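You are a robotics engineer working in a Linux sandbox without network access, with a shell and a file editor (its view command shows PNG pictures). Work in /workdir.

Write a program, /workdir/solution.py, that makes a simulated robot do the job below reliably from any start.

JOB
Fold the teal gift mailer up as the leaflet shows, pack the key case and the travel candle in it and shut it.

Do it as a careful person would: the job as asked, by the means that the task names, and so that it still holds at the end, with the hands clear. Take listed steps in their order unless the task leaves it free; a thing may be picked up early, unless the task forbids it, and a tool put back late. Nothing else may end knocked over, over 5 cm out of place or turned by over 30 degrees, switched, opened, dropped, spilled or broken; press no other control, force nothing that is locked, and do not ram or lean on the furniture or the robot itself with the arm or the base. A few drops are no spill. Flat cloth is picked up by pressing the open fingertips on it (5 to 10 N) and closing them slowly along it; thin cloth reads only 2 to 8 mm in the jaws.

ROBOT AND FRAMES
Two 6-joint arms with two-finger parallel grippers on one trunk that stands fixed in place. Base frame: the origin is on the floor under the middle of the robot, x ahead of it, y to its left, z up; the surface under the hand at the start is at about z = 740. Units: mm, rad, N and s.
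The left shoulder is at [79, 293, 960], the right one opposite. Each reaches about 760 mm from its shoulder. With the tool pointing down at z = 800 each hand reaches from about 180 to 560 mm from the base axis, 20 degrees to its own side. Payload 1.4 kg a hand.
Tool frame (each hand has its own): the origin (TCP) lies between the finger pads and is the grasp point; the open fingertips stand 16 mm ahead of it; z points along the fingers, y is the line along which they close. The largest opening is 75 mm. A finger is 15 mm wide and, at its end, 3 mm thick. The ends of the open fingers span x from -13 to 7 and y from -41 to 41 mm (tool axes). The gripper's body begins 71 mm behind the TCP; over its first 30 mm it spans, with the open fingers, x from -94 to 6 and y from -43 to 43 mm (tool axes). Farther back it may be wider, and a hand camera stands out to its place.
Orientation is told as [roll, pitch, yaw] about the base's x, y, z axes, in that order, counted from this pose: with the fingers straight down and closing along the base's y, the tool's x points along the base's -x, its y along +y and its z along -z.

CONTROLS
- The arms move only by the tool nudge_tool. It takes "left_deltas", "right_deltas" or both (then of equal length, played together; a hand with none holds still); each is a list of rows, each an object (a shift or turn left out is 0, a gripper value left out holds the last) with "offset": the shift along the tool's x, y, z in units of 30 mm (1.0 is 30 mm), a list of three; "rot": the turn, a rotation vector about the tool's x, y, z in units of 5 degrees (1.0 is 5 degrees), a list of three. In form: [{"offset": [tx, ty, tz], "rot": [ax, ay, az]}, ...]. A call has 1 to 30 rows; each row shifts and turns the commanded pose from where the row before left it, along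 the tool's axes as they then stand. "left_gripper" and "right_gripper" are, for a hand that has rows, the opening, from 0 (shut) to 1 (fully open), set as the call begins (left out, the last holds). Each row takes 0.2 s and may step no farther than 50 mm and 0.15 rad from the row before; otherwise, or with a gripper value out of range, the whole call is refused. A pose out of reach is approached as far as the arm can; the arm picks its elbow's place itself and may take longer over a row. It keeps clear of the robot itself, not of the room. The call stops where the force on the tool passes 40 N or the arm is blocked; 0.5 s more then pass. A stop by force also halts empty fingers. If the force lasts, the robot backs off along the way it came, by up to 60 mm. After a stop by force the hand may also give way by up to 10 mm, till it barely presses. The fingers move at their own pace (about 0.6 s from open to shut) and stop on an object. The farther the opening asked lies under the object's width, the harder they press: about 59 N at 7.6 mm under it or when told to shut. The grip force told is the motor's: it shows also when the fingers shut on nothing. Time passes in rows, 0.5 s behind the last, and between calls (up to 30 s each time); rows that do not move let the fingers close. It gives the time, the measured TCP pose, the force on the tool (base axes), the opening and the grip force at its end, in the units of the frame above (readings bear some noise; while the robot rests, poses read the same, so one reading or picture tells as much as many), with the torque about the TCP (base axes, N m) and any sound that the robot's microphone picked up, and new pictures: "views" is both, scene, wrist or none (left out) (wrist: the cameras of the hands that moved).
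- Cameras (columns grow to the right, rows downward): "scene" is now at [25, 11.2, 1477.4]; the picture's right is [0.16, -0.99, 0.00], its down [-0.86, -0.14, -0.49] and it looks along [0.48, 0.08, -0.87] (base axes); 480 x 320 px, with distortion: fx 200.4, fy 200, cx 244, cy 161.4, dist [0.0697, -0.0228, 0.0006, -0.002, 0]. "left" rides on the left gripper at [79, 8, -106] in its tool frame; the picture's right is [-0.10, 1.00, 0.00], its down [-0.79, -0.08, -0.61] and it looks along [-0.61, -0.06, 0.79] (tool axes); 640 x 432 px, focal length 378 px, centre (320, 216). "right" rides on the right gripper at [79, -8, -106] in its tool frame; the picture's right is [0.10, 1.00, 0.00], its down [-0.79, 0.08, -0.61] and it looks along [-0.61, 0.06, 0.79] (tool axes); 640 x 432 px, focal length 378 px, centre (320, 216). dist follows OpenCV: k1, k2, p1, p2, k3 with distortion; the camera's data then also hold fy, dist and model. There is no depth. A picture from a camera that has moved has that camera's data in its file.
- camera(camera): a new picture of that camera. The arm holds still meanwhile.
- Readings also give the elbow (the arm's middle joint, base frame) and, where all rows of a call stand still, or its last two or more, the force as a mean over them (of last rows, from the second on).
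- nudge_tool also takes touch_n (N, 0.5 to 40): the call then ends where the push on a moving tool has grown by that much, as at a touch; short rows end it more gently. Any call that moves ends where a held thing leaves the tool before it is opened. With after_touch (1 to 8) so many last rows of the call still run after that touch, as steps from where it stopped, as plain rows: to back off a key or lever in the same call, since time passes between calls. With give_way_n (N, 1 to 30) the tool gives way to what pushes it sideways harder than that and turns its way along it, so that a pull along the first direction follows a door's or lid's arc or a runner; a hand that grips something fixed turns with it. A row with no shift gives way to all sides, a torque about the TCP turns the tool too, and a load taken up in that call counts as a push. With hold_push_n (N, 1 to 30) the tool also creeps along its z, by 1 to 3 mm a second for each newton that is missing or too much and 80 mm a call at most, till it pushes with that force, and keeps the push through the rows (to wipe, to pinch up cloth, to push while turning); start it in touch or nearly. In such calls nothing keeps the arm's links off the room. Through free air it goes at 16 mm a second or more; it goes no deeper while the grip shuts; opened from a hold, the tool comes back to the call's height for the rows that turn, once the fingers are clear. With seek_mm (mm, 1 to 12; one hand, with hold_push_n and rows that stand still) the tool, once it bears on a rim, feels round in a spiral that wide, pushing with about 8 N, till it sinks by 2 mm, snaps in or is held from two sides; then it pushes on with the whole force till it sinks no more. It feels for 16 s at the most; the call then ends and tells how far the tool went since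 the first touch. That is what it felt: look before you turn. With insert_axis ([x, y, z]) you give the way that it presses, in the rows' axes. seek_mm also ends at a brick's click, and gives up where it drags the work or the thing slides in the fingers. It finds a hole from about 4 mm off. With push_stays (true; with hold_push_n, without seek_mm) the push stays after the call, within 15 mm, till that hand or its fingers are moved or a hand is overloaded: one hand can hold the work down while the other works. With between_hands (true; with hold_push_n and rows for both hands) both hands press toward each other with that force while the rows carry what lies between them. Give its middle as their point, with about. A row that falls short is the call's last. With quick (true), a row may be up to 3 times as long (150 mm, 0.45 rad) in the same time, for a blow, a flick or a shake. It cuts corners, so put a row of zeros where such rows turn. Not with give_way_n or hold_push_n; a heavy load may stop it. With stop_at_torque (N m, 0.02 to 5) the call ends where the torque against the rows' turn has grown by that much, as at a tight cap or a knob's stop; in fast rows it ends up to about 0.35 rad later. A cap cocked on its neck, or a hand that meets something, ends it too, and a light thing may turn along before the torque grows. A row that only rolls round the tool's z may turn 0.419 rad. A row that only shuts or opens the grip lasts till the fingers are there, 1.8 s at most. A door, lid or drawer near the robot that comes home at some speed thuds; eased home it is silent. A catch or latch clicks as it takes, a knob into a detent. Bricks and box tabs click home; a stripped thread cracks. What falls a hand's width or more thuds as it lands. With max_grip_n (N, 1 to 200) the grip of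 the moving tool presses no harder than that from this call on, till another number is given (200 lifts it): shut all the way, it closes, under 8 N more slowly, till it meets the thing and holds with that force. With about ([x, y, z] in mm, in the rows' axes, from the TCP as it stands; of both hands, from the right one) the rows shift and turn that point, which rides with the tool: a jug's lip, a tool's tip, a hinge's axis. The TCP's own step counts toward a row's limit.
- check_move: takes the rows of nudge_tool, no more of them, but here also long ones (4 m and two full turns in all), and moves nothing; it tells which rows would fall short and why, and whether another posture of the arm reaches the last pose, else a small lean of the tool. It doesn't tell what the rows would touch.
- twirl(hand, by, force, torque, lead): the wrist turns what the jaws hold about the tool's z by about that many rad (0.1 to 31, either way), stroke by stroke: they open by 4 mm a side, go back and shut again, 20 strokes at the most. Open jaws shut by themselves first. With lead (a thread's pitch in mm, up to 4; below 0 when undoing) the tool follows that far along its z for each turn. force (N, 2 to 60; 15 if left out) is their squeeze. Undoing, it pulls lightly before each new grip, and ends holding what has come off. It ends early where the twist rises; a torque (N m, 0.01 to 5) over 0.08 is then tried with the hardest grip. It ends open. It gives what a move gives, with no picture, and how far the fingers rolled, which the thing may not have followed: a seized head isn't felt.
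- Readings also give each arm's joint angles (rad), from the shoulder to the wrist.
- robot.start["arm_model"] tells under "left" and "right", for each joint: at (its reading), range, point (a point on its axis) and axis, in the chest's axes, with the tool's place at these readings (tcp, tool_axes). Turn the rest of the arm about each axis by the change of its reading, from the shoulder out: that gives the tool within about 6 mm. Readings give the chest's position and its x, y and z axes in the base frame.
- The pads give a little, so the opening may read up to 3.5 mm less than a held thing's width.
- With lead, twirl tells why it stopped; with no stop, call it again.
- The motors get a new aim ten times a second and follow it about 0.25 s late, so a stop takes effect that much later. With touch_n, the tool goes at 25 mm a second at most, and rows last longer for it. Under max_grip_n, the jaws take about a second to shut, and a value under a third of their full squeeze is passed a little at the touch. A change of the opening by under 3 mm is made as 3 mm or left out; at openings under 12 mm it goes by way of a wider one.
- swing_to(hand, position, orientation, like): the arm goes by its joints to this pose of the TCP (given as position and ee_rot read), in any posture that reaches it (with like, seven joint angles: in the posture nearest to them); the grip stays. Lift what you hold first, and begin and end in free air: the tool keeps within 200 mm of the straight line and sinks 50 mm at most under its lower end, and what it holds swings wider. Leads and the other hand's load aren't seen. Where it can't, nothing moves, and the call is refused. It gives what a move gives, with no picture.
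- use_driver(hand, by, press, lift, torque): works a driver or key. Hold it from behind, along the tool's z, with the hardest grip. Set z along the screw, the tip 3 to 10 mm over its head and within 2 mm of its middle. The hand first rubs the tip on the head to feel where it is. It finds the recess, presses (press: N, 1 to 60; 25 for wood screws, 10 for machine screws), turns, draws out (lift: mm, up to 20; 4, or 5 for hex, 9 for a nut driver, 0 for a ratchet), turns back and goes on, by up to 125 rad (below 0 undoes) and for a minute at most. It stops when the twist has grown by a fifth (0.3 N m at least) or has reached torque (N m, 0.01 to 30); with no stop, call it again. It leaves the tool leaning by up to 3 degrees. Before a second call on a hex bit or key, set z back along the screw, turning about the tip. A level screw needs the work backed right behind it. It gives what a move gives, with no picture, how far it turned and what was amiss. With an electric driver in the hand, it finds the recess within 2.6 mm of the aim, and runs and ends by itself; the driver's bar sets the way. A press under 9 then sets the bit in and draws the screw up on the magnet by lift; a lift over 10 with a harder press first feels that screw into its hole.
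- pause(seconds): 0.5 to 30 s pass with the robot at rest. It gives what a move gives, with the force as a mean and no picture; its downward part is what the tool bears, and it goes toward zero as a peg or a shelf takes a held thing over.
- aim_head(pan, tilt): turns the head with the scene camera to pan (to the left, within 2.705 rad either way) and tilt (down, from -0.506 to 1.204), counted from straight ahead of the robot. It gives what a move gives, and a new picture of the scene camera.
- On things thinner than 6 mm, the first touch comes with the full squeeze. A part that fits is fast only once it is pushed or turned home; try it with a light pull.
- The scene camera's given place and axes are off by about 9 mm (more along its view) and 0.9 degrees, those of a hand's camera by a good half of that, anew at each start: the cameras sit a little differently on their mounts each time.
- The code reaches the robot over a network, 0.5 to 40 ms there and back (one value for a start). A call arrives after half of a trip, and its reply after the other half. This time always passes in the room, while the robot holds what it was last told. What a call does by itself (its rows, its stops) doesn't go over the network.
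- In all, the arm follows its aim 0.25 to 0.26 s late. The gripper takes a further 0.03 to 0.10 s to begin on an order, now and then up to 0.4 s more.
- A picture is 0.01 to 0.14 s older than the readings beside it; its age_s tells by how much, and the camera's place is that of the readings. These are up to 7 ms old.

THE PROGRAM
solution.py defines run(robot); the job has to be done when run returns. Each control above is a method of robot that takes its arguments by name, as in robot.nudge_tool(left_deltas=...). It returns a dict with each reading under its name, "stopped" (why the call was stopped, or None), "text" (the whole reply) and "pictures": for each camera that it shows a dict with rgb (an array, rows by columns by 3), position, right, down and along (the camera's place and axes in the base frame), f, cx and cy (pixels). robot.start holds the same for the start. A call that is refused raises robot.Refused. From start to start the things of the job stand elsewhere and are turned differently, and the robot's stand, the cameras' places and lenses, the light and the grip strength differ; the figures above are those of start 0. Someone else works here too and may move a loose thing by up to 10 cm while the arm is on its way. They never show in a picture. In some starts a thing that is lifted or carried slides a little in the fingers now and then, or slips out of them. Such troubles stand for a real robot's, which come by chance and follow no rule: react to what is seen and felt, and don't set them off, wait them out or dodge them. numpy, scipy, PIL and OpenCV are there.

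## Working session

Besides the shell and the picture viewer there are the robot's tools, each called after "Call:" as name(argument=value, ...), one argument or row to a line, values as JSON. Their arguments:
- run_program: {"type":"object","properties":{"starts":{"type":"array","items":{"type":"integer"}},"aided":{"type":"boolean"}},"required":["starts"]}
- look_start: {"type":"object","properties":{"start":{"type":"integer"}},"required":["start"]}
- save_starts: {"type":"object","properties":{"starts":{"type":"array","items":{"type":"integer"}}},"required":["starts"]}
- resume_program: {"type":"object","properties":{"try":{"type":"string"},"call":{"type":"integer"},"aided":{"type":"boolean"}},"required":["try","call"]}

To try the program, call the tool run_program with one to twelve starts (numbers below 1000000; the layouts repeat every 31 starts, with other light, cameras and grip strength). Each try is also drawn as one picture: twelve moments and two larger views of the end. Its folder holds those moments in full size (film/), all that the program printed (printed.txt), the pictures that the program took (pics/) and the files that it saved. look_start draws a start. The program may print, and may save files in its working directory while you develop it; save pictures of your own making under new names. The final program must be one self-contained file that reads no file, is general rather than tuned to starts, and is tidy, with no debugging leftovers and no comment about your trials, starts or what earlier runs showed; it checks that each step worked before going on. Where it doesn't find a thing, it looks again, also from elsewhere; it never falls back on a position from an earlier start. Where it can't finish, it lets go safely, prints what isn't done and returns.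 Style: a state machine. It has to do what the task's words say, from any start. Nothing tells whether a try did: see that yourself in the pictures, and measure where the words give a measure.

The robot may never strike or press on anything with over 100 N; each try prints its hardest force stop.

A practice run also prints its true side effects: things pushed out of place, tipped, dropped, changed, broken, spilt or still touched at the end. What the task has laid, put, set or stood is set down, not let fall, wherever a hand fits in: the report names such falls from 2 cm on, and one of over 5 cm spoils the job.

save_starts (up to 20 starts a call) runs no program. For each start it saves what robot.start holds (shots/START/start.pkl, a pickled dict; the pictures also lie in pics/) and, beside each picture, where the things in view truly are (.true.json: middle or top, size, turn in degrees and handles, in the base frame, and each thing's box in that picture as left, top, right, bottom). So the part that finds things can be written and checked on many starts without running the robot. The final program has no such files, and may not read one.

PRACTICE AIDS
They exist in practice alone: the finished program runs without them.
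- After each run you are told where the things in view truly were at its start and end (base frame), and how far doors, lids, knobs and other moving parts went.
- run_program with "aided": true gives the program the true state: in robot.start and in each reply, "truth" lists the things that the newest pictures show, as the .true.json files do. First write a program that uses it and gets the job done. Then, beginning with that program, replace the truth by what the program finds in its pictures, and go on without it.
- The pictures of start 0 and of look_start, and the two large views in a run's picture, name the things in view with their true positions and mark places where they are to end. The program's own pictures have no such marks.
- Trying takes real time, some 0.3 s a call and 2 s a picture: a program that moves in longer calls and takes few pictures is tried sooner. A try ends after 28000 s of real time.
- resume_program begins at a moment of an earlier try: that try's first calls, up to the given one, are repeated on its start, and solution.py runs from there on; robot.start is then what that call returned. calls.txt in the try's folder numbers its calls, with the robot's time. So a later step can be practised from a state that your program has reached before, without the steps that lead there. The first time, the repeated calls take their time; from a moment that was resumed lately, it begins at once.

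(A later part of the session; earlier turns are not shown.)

```bash
cd /workdir; python3 /tmp/w7.py 096 2>&1 | cut -c1-230; cat /tmp/w4.py
```

```text
start32 84 turn 9 | l at [177.  27.] slip [-16. -20.] on 1 lock 0.00 q3 1.09 F [-5.  4.  6.] | r at [-175.    3.] slip [-14. -24.] on 1 lock 0.60 q3 1.40 F [-7.  4.  6.] 
start32 90 turn 49 | l at [104. -70.] slip [27. 14.] on 0 lock -0.81 q3 1.97 F [6. 1. 4.] | r at [-174.   26.] slip [  3. -22.] on 1 lock 0.52 q3 1.14 F [-9. -2.  6.] 
start32 96 turn 43 | l at [107. -71.] slip [26. 23.] on 1 lock 0.23 q3 1.80 F [ 3. -0.  2.] | r at [  4. 227.] slip [-23.   1.] on 1 lock 0.88 q3 1.57 F [-7.  0.  6.] 
start32 102 turn 3 | l at [ 63. -80.] slip [2. 2.] on 1 lock -0.45 q3 1.63 F [ 7. -0.  4.] | r at [ 37. 224.] slip [0. 7.] on 1 lock -0.03 q3 1.88 F [2. 2. 6.] 
start33 45 turn -11 | l at [-173.  -28.] slip [ 6. 17.] on 1 lock 0.86 q3 1.50 F [-7.  5.  8.] | r at [180.  -6.] slip [15. 17.] on 1 lock -0.54 q3 2.03 F [-4.  3.  7.] 
start33 51 turn -49 | l at [-101.  -78.] slip [-33.   9.] on 0 lock 0.64 q3 0.82 F [-12.   4.   9.] | r at [ 50. 161.] slip [  6. -14.] on 1 lock 0.00 q3 1.98 F [ 4. -2.  6.] 
start33 57 turn -8 | l at [-55. -81.] slip [-11.  -4.] on 1 lock 0.59 q3 0.98 F [-3.  0.  7.] | r at [-31. 223.] slip [3. 1.] on 1 lock -0.74 q3 1.56 F [ 8. -2.  4.] 
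start35 63 turn -11 | l at [-175.  -27.] slip [ 1. -2.] on 1 lock -0.73 q3 1.59 F [ 7. -1.  4.] | r at [ 86. 168.] slip [-16.  39.] on 0 lock -0.90 q3 1.58 F [ 7.  1. 11.] 
start35 69 turn -41 | l at [-101.  -77.] slip [-60.  25.] on 0 lock 0.67 q3 0.90 F [-12.   6.   7.] | r at [ -2. 223.] slip [18. -6.] on 1 lock -0.71 q3 1.69 F [ 5. -0.  5.] 
start35 75 turn -9 | l at [-56. -80.] slip [-18.  -3.] on 1 lock 0.67 q3 1.05 F [-13.   5.   8.] | r at [  2. 223.] slip [4. 2.] on 1 lock -0.49 q3 1.68 F [ 6. -3.  6.] 
start35 81 turn -2 | l at [-56. -79.] slip [-7. -5.] on 1 lock 0.69 q3 0.96 F [-11.   6.   7.] | r at [-33. 223.] slip [-5.  7.] on 1 lock 0.53 q3 1.34 F [-11.   1.   6.] 
start37 47 turn -12 | l at [-172.  -26.] slip [33.  7.] on 1 lock 0.42 q3 1.43 F [-5.  5.  6.] | r at [ 51. 163.] slip [35. 15.] on 1 lock -0.68 q3 1.91 F [2. 3. 4.] 
start37 53 turn -39 | l at [-103.  -78.] slip [-47.  22.] on 0 lock 0.75 q3 0.87 F [-16.  10.  12.] | r at [ -1. 222.] slip [18. -4.] on 1 lock -0.87 q3 1.80 F [6. 0. 4.] 
start37 59 turn -9 | l at [-55. -81.] slip [-24.   1.] on 1 lock 0.64 q3 0.92 F [-15.   5.   7.] | r at [-31. 223.] slip [1. 3.] on 1 lock -0.17 q3 1.51 F [ 4. -0.  6.] 
start37 65 turn -2 | l at [-55. -80.] slip [-8. -5.] on 1 lock 0.67 q3 0.98 F [-14.   5.   9.] | r at [-30. 223.] slip [-2.  3.] on 1 lock 0.19 q3 1.50 F [ 3. -1.  9.] 
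start38 45 turn 9 | l at [177. -18.] slip [-10.  13.] on 1 lock -0.03 q3 1.78 F [6. 0. 6.] | r at [-173.   27.] slip [-21.   3.] on 1 lock -0.09 q3 0.99 F [-1.  3.  4.] 
start38 51 turn 44 | l at [106. -68.] slip [37. 39.] on 1 lock -0.27 q3 2.02 F [4. 0. 5.] | r at [-45. 172.] slip [-23.  -6.] on 1 lock 0.00 q3 1.55 F [-5. -0.  7.] 
start38 57 turn 19 | l at [ 65. -79.] slip [7. 7.] on 1 lock -0.23 q3 1.81 F [5. 0. 4.] | r at [  6. 227.] slip [-15.   6.] on 1 lock 0.87 q3 1.58 F [-7.  1.  7.] 
start39 75 turn 6 | l at [  1. -70.] slip [ -3. -14.] on 1 lock 0.58 q3 0.96 F [-11.   6.   8.] | r at [-99.  77.] slip [-21. -16.] on 1 lock 0.79 q3 1.27 F [-9.  0.  6.] 
start39 103 turn 24 | l at [121.   2.] slip [14. 27.] on 1 lock 0.22 q3 1.73 F [0. 4. 5.] | r at [  6. 229.] slip [-19.   2.] on 1 lock 0.98 q3 2.01 F [-6.  2.  6.] 
start39 109 turn 22 | l at [ 61. -79.] slip [13.  9.] on 1 lock -0.32 q3 1.96 F [ 4. -0.  3.] | r at [  5. 225.] slip [-15.   2.] on 1 lock 0.91 q3 1.63 F [-7. -0.  6.] 
start41 46 turn 12 | l at [ 30. 228.] slip [  9. -38.] on 1 lock 0.70 q3 1.32 F [-6.  6.  5.] | r at [-125.   -0.] slip [ 12. -39.] on 1 lock -0.46 q3 1.78 F [-4.  4.  7.] 
start41 52 turn 46 | l at [ 29. 228.] slip [-32.  13.] on 1 lock 0.60 q3 1.54 F [-2.  6.  6.] | r at [-182.   27.] slip [ 15. -34.] on 1 lock -0.30 q3 1.21 F [-10.   3.   6.] 
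start41 60 turn 45 | l at [ 88. 173.] slip [-23.  26.] on 1 lock 0.64 q3 1.21 F [-2.  7.  6.] | r at [-177.   28.] slip [  3. -30.] on 1 lock 0.58 q3 1.03 F [-9. -1.  7.] 
start41 66 turn 47 | l at [104. -66.] slip [24.  1.] on 1 lock -0.45 q3 1.94 F [8. 3. 5.] | r at [-47. 171.] slip [-20.  -8.] on 1 lock 0.00 q3 1.74 F [-5.  2.  6.] 
start41 72 turn 26 | l at [ 64. -78.] slip [20. 10.] on 1 lock -0.20 q3 1.59 F [ 5. -2.  5.] | r at [  4. 227.] slip [-21.   3.] on 1 lock 0.82 q3 1.55 F [-10.   0.   9.] 
start50 129 turn -49 | l at [-106.  -76.] slip [-21.  12.] on 1 lock 0.81 q3 1.25 F [-8.  3.  6.] | r at [ 50. 165.] slip [ 12. -13.] on 1 lock -1.28 q3 2.13 F [6. 1. 5.] 
start50 135 turn -21 | l at [-58. -83.] slip [-22.   2.] on 1 lock 0.69 q3 0.97 F [-10.   3.   6.] | r at [  2. 225.] slip [13. -3.] on 1 lock -1.19 q3 2.02 F [ 6. -1.  4.] 
start50 141 turn -2 | l at [-57. -81.] slip [-11.  -7.] on 1 lock 0.34 q3 0.84 F [-11.   2.   6.] | r at [-32. 226.] slip [-4. -2.] on 1 lock 0.85 q3 1.61 F [-6. -2.  5.] 
start66 67 turn -10 | l at [-177.  -27.] slip [-1. -3.] on 1 lock -0.85 q3 1.60 F [-1.  2.  1.] | r at [ 88. 170.] slip [-22.  40.] on 1 lock -0.91 q3 1.61 F [-3.  1. -2.] STOP
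start66 80 turn -40 | l at [-104.  -76.] slip [-64.  28.] on 0 lock 0.70 q3 1.00 F [-11.   5.   7.] | r at [ -1. 226.] slip [17. -7.] on 1 lock -1.19 q3 1.99 F [5. 0. 4.] 
start66 86 turn -10 | l at [-57. -82.] slip [-30.   2.] on 1 lock 0.70 q3 1.09 F [-10.   5.   6.] | r at [ -0. 225.] slip [4. 1.] on 1 lock -0.53 q3 1.70 F [ 5. -1.  4.] 
start66 92 turn -4 | l at [-57. -81.] slip [-10.  -4.] on 1 lock 0.68 q3 0.99 F [-9.  3.  3.] | r at [-34. 225.] slip [-4.  7.] on 1 lock 0.62 q3 1.37 F [-4.  0.  5.] 
start70 74 turn 6 | l at [  0. -68.] slip [ -8. -21.] on 1 lock 0.57 q3 0.97 F [-8.  4.  7.] | r at [-99.  78.] slip [-27. -22.] on 1 lock 0.80 q3 1.28 F [-11.   1.   6.] 
start70 86 turn 39 | l at [120.   4.] slip [22. 37.] on 1 lock 0.64 q3 1.40 F [-1.  6.  5.] | r at [ 41. 230.] slip [-34.   3.] on 1 lock 1.01 q3 1.86 F [-6.  1.  7.] 
start70 92 turn 6 | l at [ 62. -77.] slip [4. 5.] on 1 lock -0.19 q3 1.75 F [ 5. -1.  6.] | r at [ 40. 224.] slip [-8.  6.] on 1 lock 1.01 q3 1.87 F [-5.  2.  6.] 
start71 46 turn 11 | l at [ 29. 228.] slip [  6. -15.] on 1 lock 0.90 q3 1.71 F [-5.  6.  6.] | r at [-125.    3.] slip [ 10. -20.] on 1 lock -0.46 q3 1.67 F [-6.  2.  6.] 
start71 53 turn -0 | l at [ 29. 228.] slip [ 3. -1.] on 1 lock 0.33 q3 1.11 F [-5.  2.  8.] | r at [-181.   29.] slip [ 0. -4.] on 1 lock 1.04 q3 2.56 F [-2. -2. 10.] 
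start71 66 turn 0 | l at [ 29. 228.] slip [ 6. -2.] on 1 lock 0.33 q3 1.09 F [1. 0. 7.] | r at [-181.   25.] slip [ 3. -1.] on 1 lock 1.73 q3 2.52 F [-4. -1. 13.] 
start71 79 turn 0 | l at [ 29. 228.] slip [ 3. -0.] on 1 lock 0.34 q3 1.11 F [-2.  1.  5.] | r at [-181.   25.] slip [2. 2.] on 1 lock 1.78 q3 2.53 F [-3. -0.  9.] 
start71 92 turn 0 | l at [ 29. 228.] slip [ 2. -0.] on 1 lock 0.34 q3 1.11 F [-0.  0.  4.] | r at [-181.   25.] slip [ 1. -1.] on 1 lock 1.73 q3 2.52 F [-0. -2. 10.] 
start71 105 turn 0 | l at [ 29. 228.] slip [ 4. -1.] on 1 lock 0.33 q3 1.10 F [-1.  1.  8.] | r at [-181.   25.] slip [ 2. -1.] on 1 lock 1.75 q3 2.52 F [-1. -1. 10.] 
start71 118 turn 0 | l at [ 29. 228.] slip [ 5. -2.] on 1 lock 0.33 q3 1.09 F [-0.  0.  4.] | r at [-181.   25.] slip [ 1. -3.] on 1 lock 1.75 q3 2.53 F [-0. -2. 11.] 
start71 131 turn 0 | l at [ 29. 228.] slip [ 3. -2.] on 1 lock 0.33 q3 1.10 F [-2.  0.  6.] | r at [-181.   25.] slip [ 3. -3.] on 1 lock 1.73 q3 2.52 F [-0. -2. 14.] 
start71 144 turn 0 | l at [ 29. 228.] slip [5. 1.] on 1 lock 0.33 q3 1.10 F [-0.  1.  7.] | r at [-181.   25.] slip [ 2. -2.] on 1 lock 1.74 q3 2.52 F [-0. -1.  9.] 
start71 157 turn 0 | l at [ 29. 228.] slip [ 5. -2.] on 1 lock 0.33 q3 1.10 F [ 5. -2.  9.] | r at [-181.   25.] slip [ 3. -0.] on 1 lock 1.73 q3 2.52 F [-1. -0. 12.] 
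start71 170 turn 0 | l at [ 29. 228.] slip [2. 1.] on 1 lock 0.34 q3 1.10 F [-1.  1.  7.] | r at [-181.   25.] slip [ 3. -2.] on 1 lock 1.72 q3 2.52 F [-3. -1. 12.] 
start71 183 turn 0 | l at [ 29. 228.] slip [ 5. -2.] on 1 lock 0.33 q3 1.08 F [2. 0. 8.] | r at [-181.   25.] slip [2. 1.] on 1 lock 1.74 q3 2.52 F [-2. -1. 10.] 
start71 196 turn 0 | l at [ 29. 228.] slip [4. 1.] on 1 lock 0.33 q3 1.09 F [ 5. -2.  9.] | r at [-181.   25.] slip [ 2. -2.] on 1 lock 1.74 q3 2.52 F [-0. -1. 13.] 
start71 209 turn 0 | l at [ 29. 228.] slip [2. 3.] on 1 lock 0.34 q3 1.11 F [ 4. -1. 10.] | r at [-181.   25.] slip [ 4. -1.] on 1 lock 1.72 q3 2.51 F [ 0. -2. 12.] 
start71 222 turn 0 | l at [ 29. 228.] slip [ 5. -1.] on 1 lock 0.33 q3 1.09 F [0. 1. 7.] | r at [-181.   25.] slip [ 3. -0.] on 1 lock 1.75 q3 2.52 F [-1. -1. 10.] 
start71 235 turn 0 | l at [ 29. 228.] slip [ 6. -1.] on 1 lock 0.33 q3 1.09 F [ 3. -1.  7.] | r at [-181.   25.] slip [ 2. -2.] on 1 lock 1.74 q3 2.52 F [-0. -1. 13.] 
start71 248 turn 0 | l at [ 29. 228.] slip [ 4. -1.] on 1 lock 0.34 q3 1.10 F [ 4. -1.  5.] | r at [-181.   25.] slip [ 1. -1.] on 1 lock 1.74 q3 2.53 F [-0.  0.  9.] 
Traceback (most recent call last):
  File "/tmp/w7.py", line 15, in <module>
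    b0=[p for n,p in bl if n<e['n']][-1];b1=[p for n,p in bl if n>e['n']][0];txt=f"{f[18:25]} {e['n']} turn {wrap(b1[2]-b0[2]):.0f}"
                                            ~~~~~~~~~~~~~~~~~~~~~~~~~~~~~^^^
IndexError: list index out of range
# stops of a run: rows around the stop, joints, reply
exec(open('/workdir/dev/dry.py').read())
import glob
np.set_printoptions(precision=2,suppress=True,linewidth=190)
def rowsof(e,h):
    rows=e['kw'].get(h+'_deltas');p,R=e['arms'][h]['sent'];out=[(p,R)]
    for r in rows[::-1]:
        R=R@turn(vec(*r['rot'])*5).T;p=p-R@vec(*r['offset'])*30;out.append((p,R))
    return out[::-1]
tip=lambda g:g[0]+TIP*g[1][:,2]
for d in sys.argv[1:]:
  for f in sorted(glob.glob(f'/workdir/runs/{d}*/log.pkl')):
    L,P=pickle.load(open(f,'rb'))
    for i,e in enumerate(L):
        why=e['reply'].get('stopped') or ''
        if e['name']!='nudge_tool' or 'measured' not in why or 'left the tool' in why: continue
        h=re.search(r'\((\w+) hand',why)[1];k=int(re.search(r'row (\d+)',why)[1]);W=rowsof(e,h);r=e['reply']
        print('=====',f[14:25],e['n'],why[:110],'| rows',len(W)-1,'time',L[i-1]['reply'].get('time'),r['time'])
        for m in range(max(0,k-7),min(len(W),k+2)): print('  ',m,tip(W[m]).round(1),arm_ik(h,*W[m]))
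        rd=vec(*r[h+'_position']),Rotation.from_euler('xyz',r[h+'_ee_rot']).as_matrix()@DOWN
        print('   read',tip(rd).round(1),arm_ik(h,*rd),'force',r[h+'_contact_force'],'joints',r[h+'_joint angles'])
        print('   ',[l for l in r['text'].split('\n') if not re.match(r'(left|right)_|chest|head|time|(left|right) joints',l)])
```

```bash
cd /workdir; cut -c1-210 runs/096_start50/trace.txt | sed -n 1,60p; for r in 096; do grep -H "FAIL\|attempt" runs/${r}_*/trace.txt | grep -v start71 | cut -c1-220; done
```

```text
== 0 survey
4 5s mount [  78.2    9.7 -103.9] True  | [ 396.7  -66.5 -106.8] 
5 5s mount [  84.2   -7.3 -109.1] True  | [ 396.7  -66.5 -106.8] 
7 6s blank [ 410.   -48.1 -106.4] 0.90  | [ 397.   -66.9 -107.1] 
22 29s blank [ 410.   -48.1 -106.4] 0.90  | [ 397.   -66.9 -107.1] 
22 29s calibrated [3, 3] [ 402.2  -67.  -106.9] 0.67  | [ 397.   -66.9 -107.1] 
23 29s plan [648.  50.   9.] [478. -30. 180.] [420. -30. 222.]  | [ 397.   -66.9 -107.1] 
== 23 clear_table
24 29s item travel candle [ 218.4 -179.4    0. ] 0.68  | [ 397.   -66.9 -107.1]  [ 213. -180.  749.  -44.]
25 29s item key case [357.9 155.4 -87. ] 0.78  | [ 397.   -66.9 -107.1]  [350. 156. 748.  95.]
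67 38s close look travel candle left -140.00 50 [ 212.1 -183.3    0. ] 0.62  | [ 396.6  -66.6 -106.7]  [ 213. -180.  749.  -44.]
72 42s last look travel candle [ 212.7 -184.8    0. ] 0.42  | [ 396.6  -66.6 -106.7]  [ 213. -180.  749.  -44.]
FAIL 73 left hand out of reach, approached as far as the arm can: row 4 (row 4: the arm would meet the robot's body; short by 5.0 mm
== 78 clear_table
79 52s item travel candle [ 219.  -179.4    0. ] 0.68  | [ 397.   -66.9 -107.1]  [ 213. -180.  749.  -44.]
80 52s item key case [357.9 155.4 -87. ] 0.74  | [ 397.   -66.9 -107.1]  [350. 156. 748.  95.]
94 56s close look travel candle right 50.00 -22 [ 216.9 -176.4    0. ] 0.93  | [ 396.6  -66.6 -106.7]  [ 213. -180.  749.  -44.]
98 59s last look travel candle [ 216.9 -174.6    0. ] 0.66  | [ 396.6  -66.6 -106.7]  [ 213. -180.  749.  -44.]
100 63s gripped [ 213.6 -180.4  746.3] 48.00  | [ 396.6  -66.6 -106.7] 
105 70s set aside [ 396. -392.] -50.00  | [ 396.6  -66.6 -106.7] 
== 106 clear_table
107 72s item travel candle [ 402.9 -389.4    0. ] 0.79  | [ 397.   -66.9 -107.1]  [ 398. -389.  749.  -94.]
108 72s item key case [357.9 155.4 -87. ] 0.78  | [ 397.   -66.9 -107.1]  [350. 156. 748.  95.]
111 76s close look key case left -87.00 30 [357.  154.2 -85.5] 0.72  | [ 396.7  -66.6 -106.6]  [350. 156. 748.  95.]
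114 79s last look key case [357.6 148.8 -88.5] 0.58  | [ 396.6  -66.6 -106.7]  [350. 156. 748.  95.]
116 83s gripped [355.3 158.  745.5] 43.50  | [ 396.6  -66.6 -106.7] 
121 91s set aside [396. 376.] 85.50  | [ 396.6  -66.7 -106.8] 
== 122 clear_table
123 94s item travel candle [ 402.9 -389.4    0. ] 0.78  | [ 397.   -66.9 -107.1]  [ 398. -389.  749.  -94.]
124 94s item key case [395.1 374.4  -1.5] 0.78  | [ 397.   -66.9 -107.1]  [ 385.  375.  748. -180.]
== 124 line_up
125 94s blank [ 402.1  -66.9 -106.9] 0.90  | [ 397.   -66.9 -107.1] 
== 130 line_up
131 107s blank [ 407.9  -56.3 -155.8] 0.90  | [ 402.1  -56.1 -155.1] 
== 136 line_up
137 118s blank [ 437.3  -55.5 -176.9] 0.91  | [ 431.7  -54.8 -176.7] 
== 142 line_up
143 128s blank [ 475.   -34.3 -179.3] 0.89  | [ 469.1  -33.3 -178.9] 
== 143 calibrate
166 159s blank [ 475.   -34.3 -179.3] 0.89  | [ 469.  -33. -179.] 
166 159s calibrated [5, 5] [ 473.   -33.7 -179.3] 0.89  | [ 469.  -33. -179.] 
== 166 front_wall
172 176s under [-41.2 101.2  14. ] ba=3 li=4 | [ 469.   -33.9 -179.1] 6
173 180s held fr=12 | [ 468.8  -34.2 -178.8] 
174 183s half fr=38 | [ 468.8  -34.2 -178.8] 
176 190s over [-43.4  17.7  32.4] fr=139 feL=-8 feR=-8 | [ 468.4  -34.2 -178.7] 
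178 213s free fr=84 | [ 468.4  -34.6 -178.5] 
180 216s fit [ 471.8  -34.7 -179. ] 0.98 82 fr=84 | [ 468.3  -34.4 -178.5] 
== 180 back_wall
187 234s under [-29.7 256.1  12.5] fr=84 ba=3 li=3 | [ 468.4  -34.4 -178.5] 
188 239s up fr=84 ba=26 li=2 tu=2 | [ 468.6  -34.4 -178.5] 
190 246s held fr=84 ba=26 tu=2 | [ 468.5  -34.3 -178.7] 
191 250s over [ -24.7 -104.6  109.9] fr=84 ba=136 li=14 tu=2 | [ 468.5  -34.3 -178.7] 
193 274s free fr=84 ba=80 | [ 468.5  -34.  -178.6] 
195 279s fit [ 471.8  -34.3 -179. ] 0.93 80 fr=84 ba=80 | [ 468.5  -33.7 -178.5] 
== 195 turn_round
198 291s pinched 10.20 fr=84 ba=80 | [ 468.6  -35.6 -178.5] 
200 298s turned fr=84 ba=76 | [422.3   1.8 -90.1] 
202 301s fit [426.2   1.7 -90.5] 0.98 75  | [422.    1.7 -90. ] 
== 202 right_ears
runs/096_start32/trace.txt:FAIL 297 the travel candle is no longer there
runs/096_start35/trace.txt:FAIL 387 stopped in row 11 (right hand): the arm was blocked; the commanded pose is now the measured one
runs/096_start37/trace.txt:attempt 182 stopped in row 3 (left hand): the arm was blocked; the commanded pose is now the measured one
runs/096_start37/trace.txt:attempt 231 stopped in row 3 (right hand): the arm was blocked; the commanded pose is now the measured one
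runs/096_start37/trace.txt:FAIL 239 the side wall's tab is not in its slot
runs/096_start38/trace.txt:FAIL 96 the front wall does not stand
runs/096_start50/trace.txt:FAIL 73 left hand out of reach, approached as far as the arm can: row 4 (row 4: the arm would meet the robot's body; short by 5.0 mm
runs/096_start50/trace.txt:attempt 260 stopped in row 1 (left hand): the arm was blocked; the commanded pose is now the measured one
runs/096_start50/trace.txt:FAIL 370 the key case is no longer there
runs/096_start66/trace.txt:FAIL 67 stopped in row 14 (right hand): the arm was blocked (hand on something outside); the commanded pose is now the measured one
runs/096_start70/trace.txt:FAIL 131 the front wall does not stand
```

```bash
cd /workdir; python3 /tmp/w4.py 096_start35 096_start66 | cut -c1-220
```

```text
===== 096_start35 387 stopped in row 11 (right hand): the arm was blocked; the commanded pose is now the measured one | rows 11 time 727.1 730.4
   4 [474.6 -72.4 797. ] [0.21 1.08 1.1  0.91 0.71 0.01]
   5 [476.  -88.4 798.5] [0.18 1.04 1.18 0.86 0.73 0.02]
   6 [ 477.5 -104.4  800. ] [0.14 1.   1.25 0.83 0.74 0.03]
   7 [ 469.2 -117.6  803. ] [0.13 0.93 1.34 0.8  0.78 0.02]
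   8 [ 460.9 -130.5  806.2] [0.11 0.87 1.42 0.78 0.81 0.01]
   9 [ 452.6 -143.3  809.6] [0.09 0.81 1.49 0.76 0.85 0.  ]
   10 [ 444.3 -156.2  813. ] [ 0.07  0.75  1.56  0.74  0.88 -0.01]
   11 [ 436.  -169.   816.4] [ 0.06  0.7   1.63  0.73  0.91 -0.02]
   read [ 423.5 -166.3  806.4] [ 0.06  0.72  1.65  0.74  0.91 -0.02] force [-4.6, 0.4, -0.2] joints [0.063, 0.721, 0.0, 1.648, 0.74, 0.909, -0.016]
    ['stops so far: 1', 'stopped in row 11 (right hand): the arm was blocked; the commanded pose is now the measured one']
===== 096_start66 67 stopped in row 14 (right hand): the arm was blocked (hand on something outside); the commanded pose is now the | rows 14 time 78.0 81.9
   7 [ 533.8 -269.3  717.5] [-0.03  1.26  0.84  1.02  1.35  0.08]
   8 [ 519.6 -270.   718.5] [-0.03  1.18  1.01  0.94  1.35  0.08]
   9 [ 505.5 -270.6  719.5] [-0.03  1.11  1.15  0.87  1.35  0.07]
   10 [ 491.4 -271.1  720.5] [-0.03  1.05  1.26  0.81  1.35  0.07]
   11 [ 477.3 -271.4  721.5] [-0.03  0.99  1.37  0.76  1.35  0.07]
   12 [ 463.3 -271.5  722.6] [-0.04  0.94  1.47  0.71  1.35  0.07]
   13 [ 449.2 -271.5  723.6] [-0.04  0.89  1.56  0.67  1.35  0.06]
   14 [ 435.2 -271.4  724.6] [-0.04  0.85  1.65  0.62  1.35  0.06]
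   read [ 533.3 -268.3  770. ] [-0.04  0.77  1.61  0.37  1.31  0.08] force [-2.8, 0.9, -1.6] joints [-0.038, 0.766, 0.0, 1.609, 0.37, 1.309, 0.08]
    ['stops so far: 1', 'stopped in row 14 (right hand): the arm was blocked (hand on something outside); the commanded pose is now the measured one']
```

```bash
cd /workdir; for s in 38 70; do grep -A22 "== .* calibrate" runs/096_start$s/trace.txt | cut -c1-170; done; grep -h " under " runs/09[46]_*/trace.txt | awk 'NR%1==0' | grep -v "fr=8" | cut -c1-120
```

```text
== 59 calibrate
82 111s blank [ 481.9  -25.6 -181. ] 0.90  | [492. -22. 179.] 
82 111s calibrated [5, 5] [ 480.7  -26.1 -180.9] 1.19  | [492. -22. 179.] 
== 82 front_wall
88 128s under [-47.1 100.9  13.2] ba=3 li=4 | [492.3 -23.  179.3] 7
89 132s held fr=13 | [493.2 -22.2 179.5] 
90 136s half fr=31 | [493.2 -22.2 179.3] 
92 142s over [-46.2  32.8  30.4] fr=116 | [ 492.   -25.6 -179.8] 
94 166s free fr=69 | [ 492.   -25.8 -180. ] 
96 169s fit [ 481.1  -29.1 -180.1] 0.99 67 fr=69 | [ 492.8  -25.4 -179.8] 
FAIL 96 the front wall does not stand
== 102 front_wall
103 179s fit [ 481.   -29.1 -180.1] 0.99 67  | [ 493.  -25. -180.] 
105 188s over [-49.   27.5  23.8] fr=138 feL=-6 feR=-6 | [ 492.8  -25.6 -179.8] 
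107 212s free fr=83 | [ 492.8  -25.6 -179.8] 
109 215s fit [ 480.8  -28.9 -180.1] 0.99 82 fr=83 | [ 492.5  -25.4 -179.6] 
== 109 back_wall
116 232s under [-29.4 257.   14.5] fr=83 ba=3 li=3 | [ 492.6  -25.4 -179.7] 
117 237s up fr=83 ba=25 | [ 492.6  -25.4 -179.7] 
119 244s held fr=83 ba=25 | [ 493.   -25.3 -180.1] 
120 249s over [ -27.2 -104.6  112.8] fr=83 ba=136 li=13 tu=2 | [ 493.   -25.3 -180.1] 
122 272s free fr=83 ba=80 | [ 493.   -25.3 -180.1] 
124 277s fit [ 481.8  -29.4 -179.9] 0.94 79 fr=83 ba=79 | [ 494.   -25.7 -179.9] 
== 94 calibrate
117 142s blank [ 482.9 -108.7  177.7] 0.91  | [ 486.3 -111.8  177.2] 
117 142s calibrated [5, 5] [ 483.1 -107.5  177.7] 0.94  | [ 486.3 -111.8  177.2] 
== 117 front_wall
123 160s under [-40.9  92.7  22.4]  | [ 485.8 -111.8  177.3] 
124 164s held  | [ 485.6 -111.6  177.5] 
125 167s half  | [ 485.6 -111.6  177.5] 
127 174s over [-52.3  13.8  15.4]  | [ 485.6 -111.6  177.5] 
129 197s free  | [ 485.6 -111.6  177.5] 
131 200s fit [ 483.  -107.4  177.7] 1.00 1  | [ 485.5 -111.8  177.3] 
FAIL 131 the front wall does not stand
== 137 front_wall
138 211s fit [ 483.  -107.4  177.6] 1.00 1  | [ 485.9 -111.8  176.9] 
144 226s under [-44.  100.4  17.2] fr=3 ba=4 li=4 | [ 485.5 -112.1  177.2] 7
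145 231s held fr=11 | [ 485.8 -111.8  177.4] 
146 234s half fr=36 | [ 485.8 -111.8  177.3] 
148 241s over [-45.   23.4  29. ] fr=137 feL=-5 feR=-5 | [ 485.8 -111.8  177.3] 
150 264s free fr=81 | [ 485.6 -112.   177.4] 
152 267s fit [ 482.8 -107.4  177.7] 0.95 81 fr=81 | [ 485.8 -111.8  177.3] 
== 152 back_wall
159 285s under [-30.6 253.9  17. ] fr=81 ba=4 li=3 | [ 485.8 -111.8  177.3] 
160 290s up fr=81 ba=26 li=2 tu=2 | [ 485.8 -111.8  177.3] 
162 297s held fr=81 ba=26 tu=2 | [ 485.8 -111.3  177.2] 
84 122s under [-46.6 101.1  14.3] ba=3 li=3 | [491.5 -28.  178.1] 7
145 334s under [-28.5 198.8  14.6] fr=79 ba=71 oL=8 tL=5 iL=4 feL=87 beL=81 feR=88 beR=87 | [437.2   0.4 -90.7] 
87 134s under [-41.4 100.8  15.8] ba=3 li=4 | [ 473.   -33.  -177.9] 7
95 141s under [-42.5  99.3  15.4] ba=4 li=4 | [ 476.   -32.  -177.9] 8
102 158s under [-40.   97.6  16.7] ba=4 li=4 | [ 470.   -36.9 -179.1] 8
88 128s under [-46.5  99.   15. ] ba=4 li=4 | [493.3 -23.9 179. ] 8
99 140s under [-43.1 100.8  14.3] ba=3 li=4 | [489.8 -26.8 176.5] 7
79 112s under [-40.8 103.6  14.2] ba=2 li=3 | [ 476.3  -42.3 -179.4] 5
82 120s under [-42.5  98.7  15.8] ba=4 li=4 | [ 475.   -37.1 -177.7] 8
113 163s under [-40.9  98.9  16.8] ba=4 li=4 | [ 466.3  -64.6 -177.1] 8
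144 172s under [-43.8 101.1  13.2] ba=3 li=3 | [ 490.  -112.3  177.8] 6
103 156s under [-40.7  98.8  15.4] ba=3 li=4 | [477.  -34.9 177.7] 7
95 144s under [-42.3  98.6  11.3] ba=3 li=3 | [ 479.   -27.  -178.6] 6
133 169s under [-43.   99.7  15.5] ba=4 li=4 | [481.5 -78.  179.3] 8
194 382s under [-23.  201.5  17.6] fr=79 ba=70 oL=8 tL=5 iL=4 feL=87 beL=85 feR=89 beR=81 | [420.8   0.  -90. ] 
88 134s under [-42.5 100.6  12.9] ba=3 li=4 | [ 476.8  -34.6 -178.3] 6
111 165s under [-41.5 101.1  14.7] ba=3 li=4 | [ 473.3  -70.  -178.1] 7
96 148s under [-39.9  98.6  16.9] ba=4 li=4 | [ 465.   -36.3 -178.9] 8
88 128s under [-47.1 100.9  13.2] ba=3 li=4 | [492.3 -23.  179.3] 7
140 156s under [-43.6 100.2  15.4] ba=3 li=4 | [ 487.5 -110.1  177.7] 7
155 213s under [-28.7 255.6  13.7] fr=79 ba=3 li=3 | [ 488.  -109.6  177.8] 
103 159s under [-42.5  98.8  13.6] fr=2 ba=4 li=4 | [ 490.  -105.   176.8] 8
172 176s under [-41.2 101.2  14. ] ba=3 li=4 | [ 469.   -33.9 -179.1] 6
123 174s under [-42.8  98.1  16.5] fr=2 ba=4 li=4 | [ 469.3  -64.  -178.1] 8
123 160s under [-40.9  92.7  22.4]  | [ 485.8 -111.8  177.3] 
144 226s under [-44.  100.4  17.2] fr=3 ba=4 li=4 | [ 485.5 -112.1  177.2] 7
206 446s under [-25.6 198.8  16.4] fr=79 ba=71 oL=7 tL=5 iL=5 feL=89 beL=81 feR=87 beR=84 | [425.8  -2.8 -90. ] 
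88 133s under [-41.9  98.4  17.1] ba=4 li=4 | [ 472.   -26.  -176.8] 8
149 343s under [-26.9 198.   14.8] fr=79 ba=72 li=2 oL=7 tL=5 iL=5 feL=90 beL=82 feR=87 beR=82 | [429.6   4.2 -90.2] 
```

```bash
cd /workdir; sed -n '/== .* left_wall/,/== .* pack/p' runs/096_start37/trace.txt | cut -c1-200
```

```text
== 148 left_wall
150 344s fit [425.9  -0.9 -90.7] 0.79 fr=81 ba=70 feL=89 beL=83 feR=88 beR=84 | [423.2  -7.  -91.3] 
156 359s under [-27.  198.7  15.9] fr=81 ba=70 oL=8 tL=5 iL=5 feL=89 beL=83 feR=88 beR=84 | [423.2  -7.  -91.2] 
157 362s upright fr=81 ba=70 oL=77 tL=7 iL=7 feL=89 beL=84 feR=88 beR=84 | [423.2  -7.  -91.2] 
158 364s let go fr=81 ba=70 oL=35 feL=89 beL=83 feR=88 beR=84 | [423.2  -7.  -91.2] 
160 366s fit [425.8  -1.2 -90.8] 0.96 69 35 oL=35 feL=89 beL=83 feR=88 beR=84 | [423.3  -6.7 -91.5] 
164 373s round lid [87.6 67.9 98.8] [88.7 67.  97.4] ba=70 oL=35 feR=88 beR=84 | [423.4  -6.7 -91.5] 
165 376s pinched 2.50 ba=70 oL=34 feR=88 beR=84 | [422.6  -6.6 -91.7] 
166 379s lid held [ 48.8  67.4 103.1] fr=81 ba=89 feR=88 beR=84 | [421.   -4.7 -91.9] 
167 379s fit [423.7   0.9 -91.2] 0.94 fr=81 ba=89 feR=88 beR=84 | [421.   -4.7 -91.9] 
168 382s nudged [-61.2  47.1  49.4] fr=87 ba=89 oL=34 feL=89 beL=83 feR=88 beR=84 | [421.   -4.4 -91.9] 
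169 384s free fr=84 ba=89 feL=89 feR=88 beR=84 | [421.   -4.5 -91.9] 
171 389s upright ba=89 oL=89 tL=5 iL=4 feL=89 beL=89 feR=88 beR=84 | [420.8  -4.1 -92.1] 
172 391s rolled [-15.1  43.7  92.4] fr=84 oL=90 tL=47 iL=14 feL=90 beL=90 feR=88 beR=84 | [420.8  -4.3 -91.9] 
173 393s rolled [-14.9  41.1  58.2] fr=84 ba=89 oL=85 tL=89 iL=16 feL=89 beL=89 beR=84 | [420.8  -4.3 -91.9] 
174 394s down [-15.   42.5  46.8] fr=84 ba=89 oL=86 tL=83 iL=35 feL=92 beL=89 beR=84 | [420.8  -4.3 -91.9] 
175 396s closing [-13.6  43.5  35.8] 47.80 fr=84 ba=89 oL=89 tL=94 iL=34 feL=90 beL=89 beR=84 | [421.3  -4.3 -91.8] 
176 397s closing [-12.2  49.8  23.5] 41.70 fr=86 ba=89 li=2 oL=89 tL=97 iL=47 feL=90 beL=89 beR=84 | [421.   -4.5 -91.9] 
177 398s closing [-11.6  57.7  22.6] 31.90 fr=86 ba=89 li=2 oL=90 tL=99 iL=53 feL=90 beL=90 beR=84 | [420.6  -4.8 -91.7] 
180 403s roll 7 [-7.8 74.9 24.8] 16.80 fr=84 ba=89 li=2 oL=90 tL=72 iL=100 feL=92 beL=93 beR=84 | [423.3  -4.  -92.5] 
181 404s roll 11 [-7.5 78.9 23.1] 15.30 fr=84 ba=89 li=2 oL=90 tL=69 iL=110 feL=90 beL=91 beR=84 | [423.3  -4.  -93.1] 
   SOUND 182 heard: click
attempt 182 stopped in row 3 (left hand): the arm was blocked; the commanded pose is now the measured one
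184 409s out fr=88 li=2 oL=90 tL=78 iL=101 feL=89 beL=90 feR=88 beR=84 | [427.6  -6.9 -91.8] 2
185 410s open fr=88 oL=90 tL=78 iL=101 feL=89 beL=90 feR=88 beR=84 | [427.7  -7.  -92.1] 
186 412s away fr=88 ba=89 oL=90 tL=78 iL=101 feL=89 beL=90 | [427.7  -6.8 -91.9] 
190 417s fit [430.7  -1.2 -91.5] 0.97 89 88 oL=90 tL=78 iL=101 feL=89 beL=90 feR=88 beR=84 | [428.  -7. -92.] 
194 423s pressed 8 [-13.9  83.6  61.4] fr=88 ba=89 oL=90 tL=89 iL=90 feL=89 beL=89 | [427.7  -6.8 -91.9] 
195 424s pressed 15 [-14.6  83.1  59.5] fr=88 ba=89 oL=90 tL=93 iL=86 feL=89 beL=89 | [427.7  -6.8 -91.9] 
196 426s pressed 21 [-15.1  83.9  58.4] fr=88 ba=89 oL=90 tL=93 iL=86 feL=89 beL=89 | [427.7  -6.8 -91.9] 
199 431s fit [430.7  -1.4 -91.5] 0.98 89 88 oL=90 tL=93 iL=86 feL=89 beL=89 feR=88 beR=84 | [428.  -7. -92.] 
== 199 right_wall
201 433s fit [430.6  -2.3 -91.2] 0.83 fr=88 ba=89 oL=90 tL=93 iL=86 feL=89 beL=89 feR=88 beR=84 | [427.7  -6.8 -91.9] 
207 447s under [-27.4 197.9  14.9] fr=88 ba=89 oL=90 tL=93 iL=86 feL=89 beL=89 oR=7 tR=5 iR=4 feR=88 | [428.2  -6.8 -91.9] 
208 450s upright fr=88 ba=89 oL=90 tL=93 iL=86 feL=89 beL=89 oR=75 tR=8 iR=7 feR=88 | [428.2  -6.8 -91.9] 
209 452s let go fr=88 ba=89 oL=90 tL=93 iL=86 feL=89 beL=89 feR=88 | [428.3  -6.8 -91.8] 
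211 455s fit [431.3  -1.3 -91.6] 0.97 89 35 oL=90 tL=93 iL=86 feL=89 beL=89 oR=34 feR=88 beR=84 | [428.7  -6.7 -92.2] 
213 460s round lid [ 53.2  67.2 104.3] [ 53.9  67.  104.3] fr=88 ba=89 oL=90 tL=93 iL=86 feL=89 beL=89 | [428.7  -6.8 -92.1] 
214 464s pinched 2.50 fr=88 ba=89 oL=90 tL=93 iL=86 feL=89 beL=89 | [426.7  -6.8 -91.9] 1
215 465s lid held [ 47.3  70.5 100.8] fr=88 ba=90 oL=90 tL=93 iL=86 feL=89 beL=89 | [426.6  -5.3 -91.7] 
216 465s fit [428.9  -0.7 -90.7] 0.92 fr=88 ba=90 oL=90 tL=93 iL=86 feL=89 beL=89 | [426.6  -5.3 -91.7] 
218 470s upright oL=90 tL=93 iL=86 beL=89 oR=88 tR=5 iR=4 feR=89 beR=89 | [426.7  -5.3 -91.7] 
219 472s rolled [-16.7  45.4  91. ] oL=90 tL=93 iL=86 beL=89 oR=90 tR=46 iR=14 feR=90 beR=90 | [426.7  -5.  -91.7] 
220 473s rolled [-16.2  43.5  56.6] fr=88 tL=93 iL=86 beL=89 oR=84 tR=93 iR=13 feR=89 beR=89 | [426.7  -5.1 -91.7] 
221 474s down [-15.2  43.5  46.7] fr=88 oL=90 tL=93 iL=86 beL=89 oR=85 tR=85 iR=34 feR=89 beR=89 | [426.6  -5.1 -91.6] 
222 476s closing [-13.2  42.6  33.9] 47.70 fr=88 oL=90 tL=93 iL=86 beL=89 oR=90 tR=98 iR=30 feR=90 beR=90 | [427.1  -5.5 -91.3] 
223 478s closing [-12.   47.8  27.2] 41.90 fr=88 oL=90 tL=93 iL=86 beL=89 oR=90 tR=99 iR=38 feR=90 beR=90 | [427.1  -5.3 -91.3] 
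224 479s closing [-10.5  57.2  25. ] 31.90 fr=88 oL=90 tL=93 iL=86 beL=89 oR=90 tR=99 iR=50 feR=90 beR=90 | [427.1  -5.  -91.2] 
227 483s roll 7 [-3.9 73.5 28.5] 15.30 fr=88 oL=90 tL=93 iL=86 beL=89 oR=90 tR=71 iR=103 feR=90 beR=90 | [429.1  -4.4 -90.7] 
228 484s roll 11 [-4.4 75.3 27.3] 15.60 fr=88 oL=90 tL=93 iL=86 beL=89 oR=90 tR=69 iR=107 feR=90 beR=90 | [429.1  -4.4 -90.7] 
229 486s roll 14 [-4.7 76.9 26.5] 16.00 fr=88 oL=90 tL=93 iL=86 beL=89 oR=90 tR=69 iR=109 feR=90 beR=90 | [429.1  -4.4 -90.7] 
230 487s roll 17 [-4.8 77.9 25.2] 16.60 fr=88 oL=90 tL=93 iL=86 beL=89 oR=90 tR=76 iR=104 feR=90 beR=90 | [429.1  -4.4 -90.7] 
   SOUND 231 heard: click
attempt 231 stopped in row 3 (right hand): the arm was blocked; the commanded pose is now the measured one
233 492s out oL=90 tL=93 iL=86 beL=89 oR=52 tR=56 iR=60 feR=88 beR=86 | [433.   -5.  -90.7] 1
234 494s open oL=90 tL=93 iL=86 beL=89 oR=52 tR=56 iR=60 feR=88 beR=86 | [433.   -4.7 -90.7] 
235 495s away fr=88 ba=90 tL=93 oR=52 tR=56 iR=60 feR=88 beR=86 | [433.3  -4.7 -90.8] 
239 500s fit [436.1   1.7 -90.3] 0.90 89 49 fr=88 oL=90 tL=93 iL=86 feL=89 beL=89 oR=52 iR=60 feR=88 beR=86 | [433.1  -4.7 -90.7] 
FAIL 239 the side wall's tab is not in its slot
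== 245 right_wall
246 510s fit [436.    1.8 -90.4] 0.96 90 49 25  | [433.  -5. -91.] 
247 515s round lid [ 52.5  66.4 103.6] [ 52.3  67.  104.3] fr=88 ba=90 oL=90 tL=93 iL=86 feL=89 beL=89 beR=86 | [433.3  -4.5 -90.6] 
248 519s pinched 2.30 fr=88 ba=90 oL=90 tL=93 iL=86 feL=89 beL=89 beR=86 | [433.7  -4.3 -90.8] 1
249 520s lid held [ 49.9  68.1 101.1] fr=88 ba=90 oL=90 tL=93 iL=86 feL=89 beL=89 beR=86 | [433.7  -3.5 -90.8] 
250 520s fit [436.2   2.6 -90.2] 0.96 fr=88 ba=90 oL=90 tL=93 iL=86 feL=89 beL=89 beR=86 | [433.7  -3.5 -90.8] 
251 525s upright again [-8.7 90.2 50.3] fr=89 oL=90 tL=93 iL=86 beL=89 oR=90 iR=60 feR=90 beR=90 | [433.4  -3.5 -90.9] 
252 526s narrowed [-11.3  88.8  48.6] fr=89 oL=90 tL=93 iL=86 beL=89 oR=89 iR=60 feR=89 beR=89 | [431.9  -2.2 -91.9] 1
253 528s down [-9.7 43.2 46.8] fr=89 oL=90 tL=93 iL=86 beL=89 oR=86 iR=63 feR=89 beR=89 | [432.1  -2.2 -91.9] 
254 529s closing [-10.8  46.4  37.1] 47.10 fr=89 oL=90 tL=93 iL=86 beL=89 oR=86 iR=69 feR=89 beR=89 | [431.6  -2.1 -91.6] 
255 531s closing [-12.1  50.   23.3] 42.00 fr=89 ba=90 oL=90 tL=93 iL=86 beL=89 oR=87 iR=77 feR=89 beR=89 | [431.6  -2.2 -91.7] 
256 532s closing [-10.5  59.   20.9] 32.10 fr=89 ba=90 oL=90 tL=93 iL=86 beL=89 oR=88 iR=81 feR=89 beR=89 | [432.   -2.2 -91.5] 
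258 535s roll 7 [-6.1 73.8 25.3] 18.10 fr=89 oL=90 tL=93 iL=86 beL=89 oR=90 iR=97 feR=90 beR=90 | [433.6  -3.1 -90.2] 
259 536s roll 11 [-6.3 76.1 24.6] 17.90 fr=89 oL=90 tL=93 iL=86 beL=89 oR=90 iR=104 feR=90 beR=90 | [433.9  -3.  -90. ] 
260 537s roll 14 [-6.7 78.1 23.7] 18.10 fr=89 oL=90 tL=93 iL=86 beL=89 oR=90 iR=107 feR=90 beR=90 | [433.9  -3.  -90. ] 
261 538s roll 17 [-6.9 80.2 21.1] 18.50 fr=89 oL=90 tL=93 iL=86 beL=89 oR=90 iR=102 feR=90 beR=90 | [433.6  -3.1 -90.2] 
   SOUND 262 heard: click
262 540s roll 20 [-6.9 80.9 20.4] 19.50 fr=89 oL=90 tL=93 iL=86 beL=89 oR=90 iR=101 feR=90 beR=90 | [433.6  -3.1 -90.2] 
263 542s out oL=90 tL=93 iL=86 feL=89 beL=89 oR=90 iR=100 feR=90 beR=90 | [432.   -2.7 -90.7] 
264 543s open oL=90 tL=93 iL=86 feL=89 beL=89 oR=90 iR=100 feR=90 beR=90 | [432.   -2.7 -90.7] 
265 545s away fr=89 ba=90 tL=93 beL=89 oR=90 iR=100 feR=90 beR=90 | [431.7  -2.7 -90.6] 
267 548s fit [435.2   2.8 -90.1] 0.96 90 88 oL=90 tL=93 iL=86 feL=89 beL=89 oR=90 tR=80 iR=100 feR=90 beR=90 | [432.   -2.7 -90.7] 
270 554s pressed 8 [-12.8  83.5  61.6] fr=89 ba=90 tL=93 oR=90 tR=91 iR=88 feR=90 beR=90 | [431.7  -2.7 -90.6] 
271 555s pressed 15 [-14.   83.4  60.8] fr=89 ba=90 tL=93 oR=90 tR=92 iR=87 feR=90 beR=90 | [431.7  -2.7 -90.6] 
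272 556s pressed 21 [-14.1  84.3  60.3] fr=89 ba=90 tL=93 oR=90 tR=93 iR=87 feR=90 beR=90 | [432.   -2.7 -90.7] 
275 562s fit [435.3   2.5 -89.9] 0.95 90 88 oL=90 tL=93 iL=86 feL=89 beL=89 oR=90 tR=93 iR=86 feR=89 beR=89 | [432.   -2.7 -90.7] 
277 564s fit [435.1   2.4 -89.9] 0.95 88  | [432.  -3. -91.] 
== 277 pack
```

```bash
cd /workdir; grep -n "class Item" -A22 dev/lib_fit.py dev/lib_see.py dev/lib_geom.py | cut -c1-170; grep -n "namedtuple\|^import\|^from" dev/lib_geom.py
```

```text
dev/lib_fit.py:5:class Item:
dev/lib_fit.py-6-    """A thing to pack: its outline, the part of it that bears a print, and where it was seen last."""
dev/lib_fit.py-7-
dev/lib_fit.py-8-    def __init__(self, name, outline, printed, height, warmth, yaws, grip_at):
dev/lib_fit.py-9-        self.name, self.height, self.warmth, self.yaws, self.grip_at = name, height, warmth, yaws, grip_at
dev/lib_fit.py-10-        self.outline, self.printed = np.array(outline, float), np.array(printed, float)
dev/lib_fit.py-11-        self.width, self.radius = np.ptp(self.outline[:, 1]), np.linalg.norm(self.outline, axis=1).max()
dev/lib_fit.py-12-        self.round = len(yaws) == 1
dev/lib_fit.py-13-        self.place = None
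dev/lib_fit.py-14-
dev/lib_fit.py-15-
dev/lib_fit.py-16-def make_items():
dev/lib_fit.py-17-    circle = np.array([polar(1, a) for a in range(0, 360, 15)])
dev/lib_fit.py-18-    return [Item('travel candle', 24.5 * circle, 21 * circle, 18, 0.16, [0.0], 3.5),
dev/lib_fit.py-19-            Item('key case', SQUARE * (37.5, 22.5), SQUARE * (29, 13), 17, 0.038, np.arange(-90.0, 90, 6), -3.0)]
dev/lib_fit.py-20-
dev/lib_fit.py-21-
dev/lib_fit.py-22-def table_like(view, grid):
dev/lib_fit.py-23-    """On this grid: how much warmer in colour than the table each point is, and which points are bright enough to tell."""
dev/lib_fit.py-24-    image = view.top_view(view.image, grid)
dev/lib_fit.py-25-    grey = image.mean(-1)
dev/lib_fit.py-26-    warmth = (image[..., 0] - image[..., 2]) / (grey + 0.03)
dev/lib_fit.py-27-    usable = (grey > 0.22) & (view.top_view(view.hue, grid) < 0.2)
7:import re
8:from collections import Counter, namedtuple
10:import numpy as np
11:import cv2
12:from scipy.ndimage import map_coordinates
13:from scipy.optimize import least_squares
14:from scipy.spatial.transform import Rotation
```

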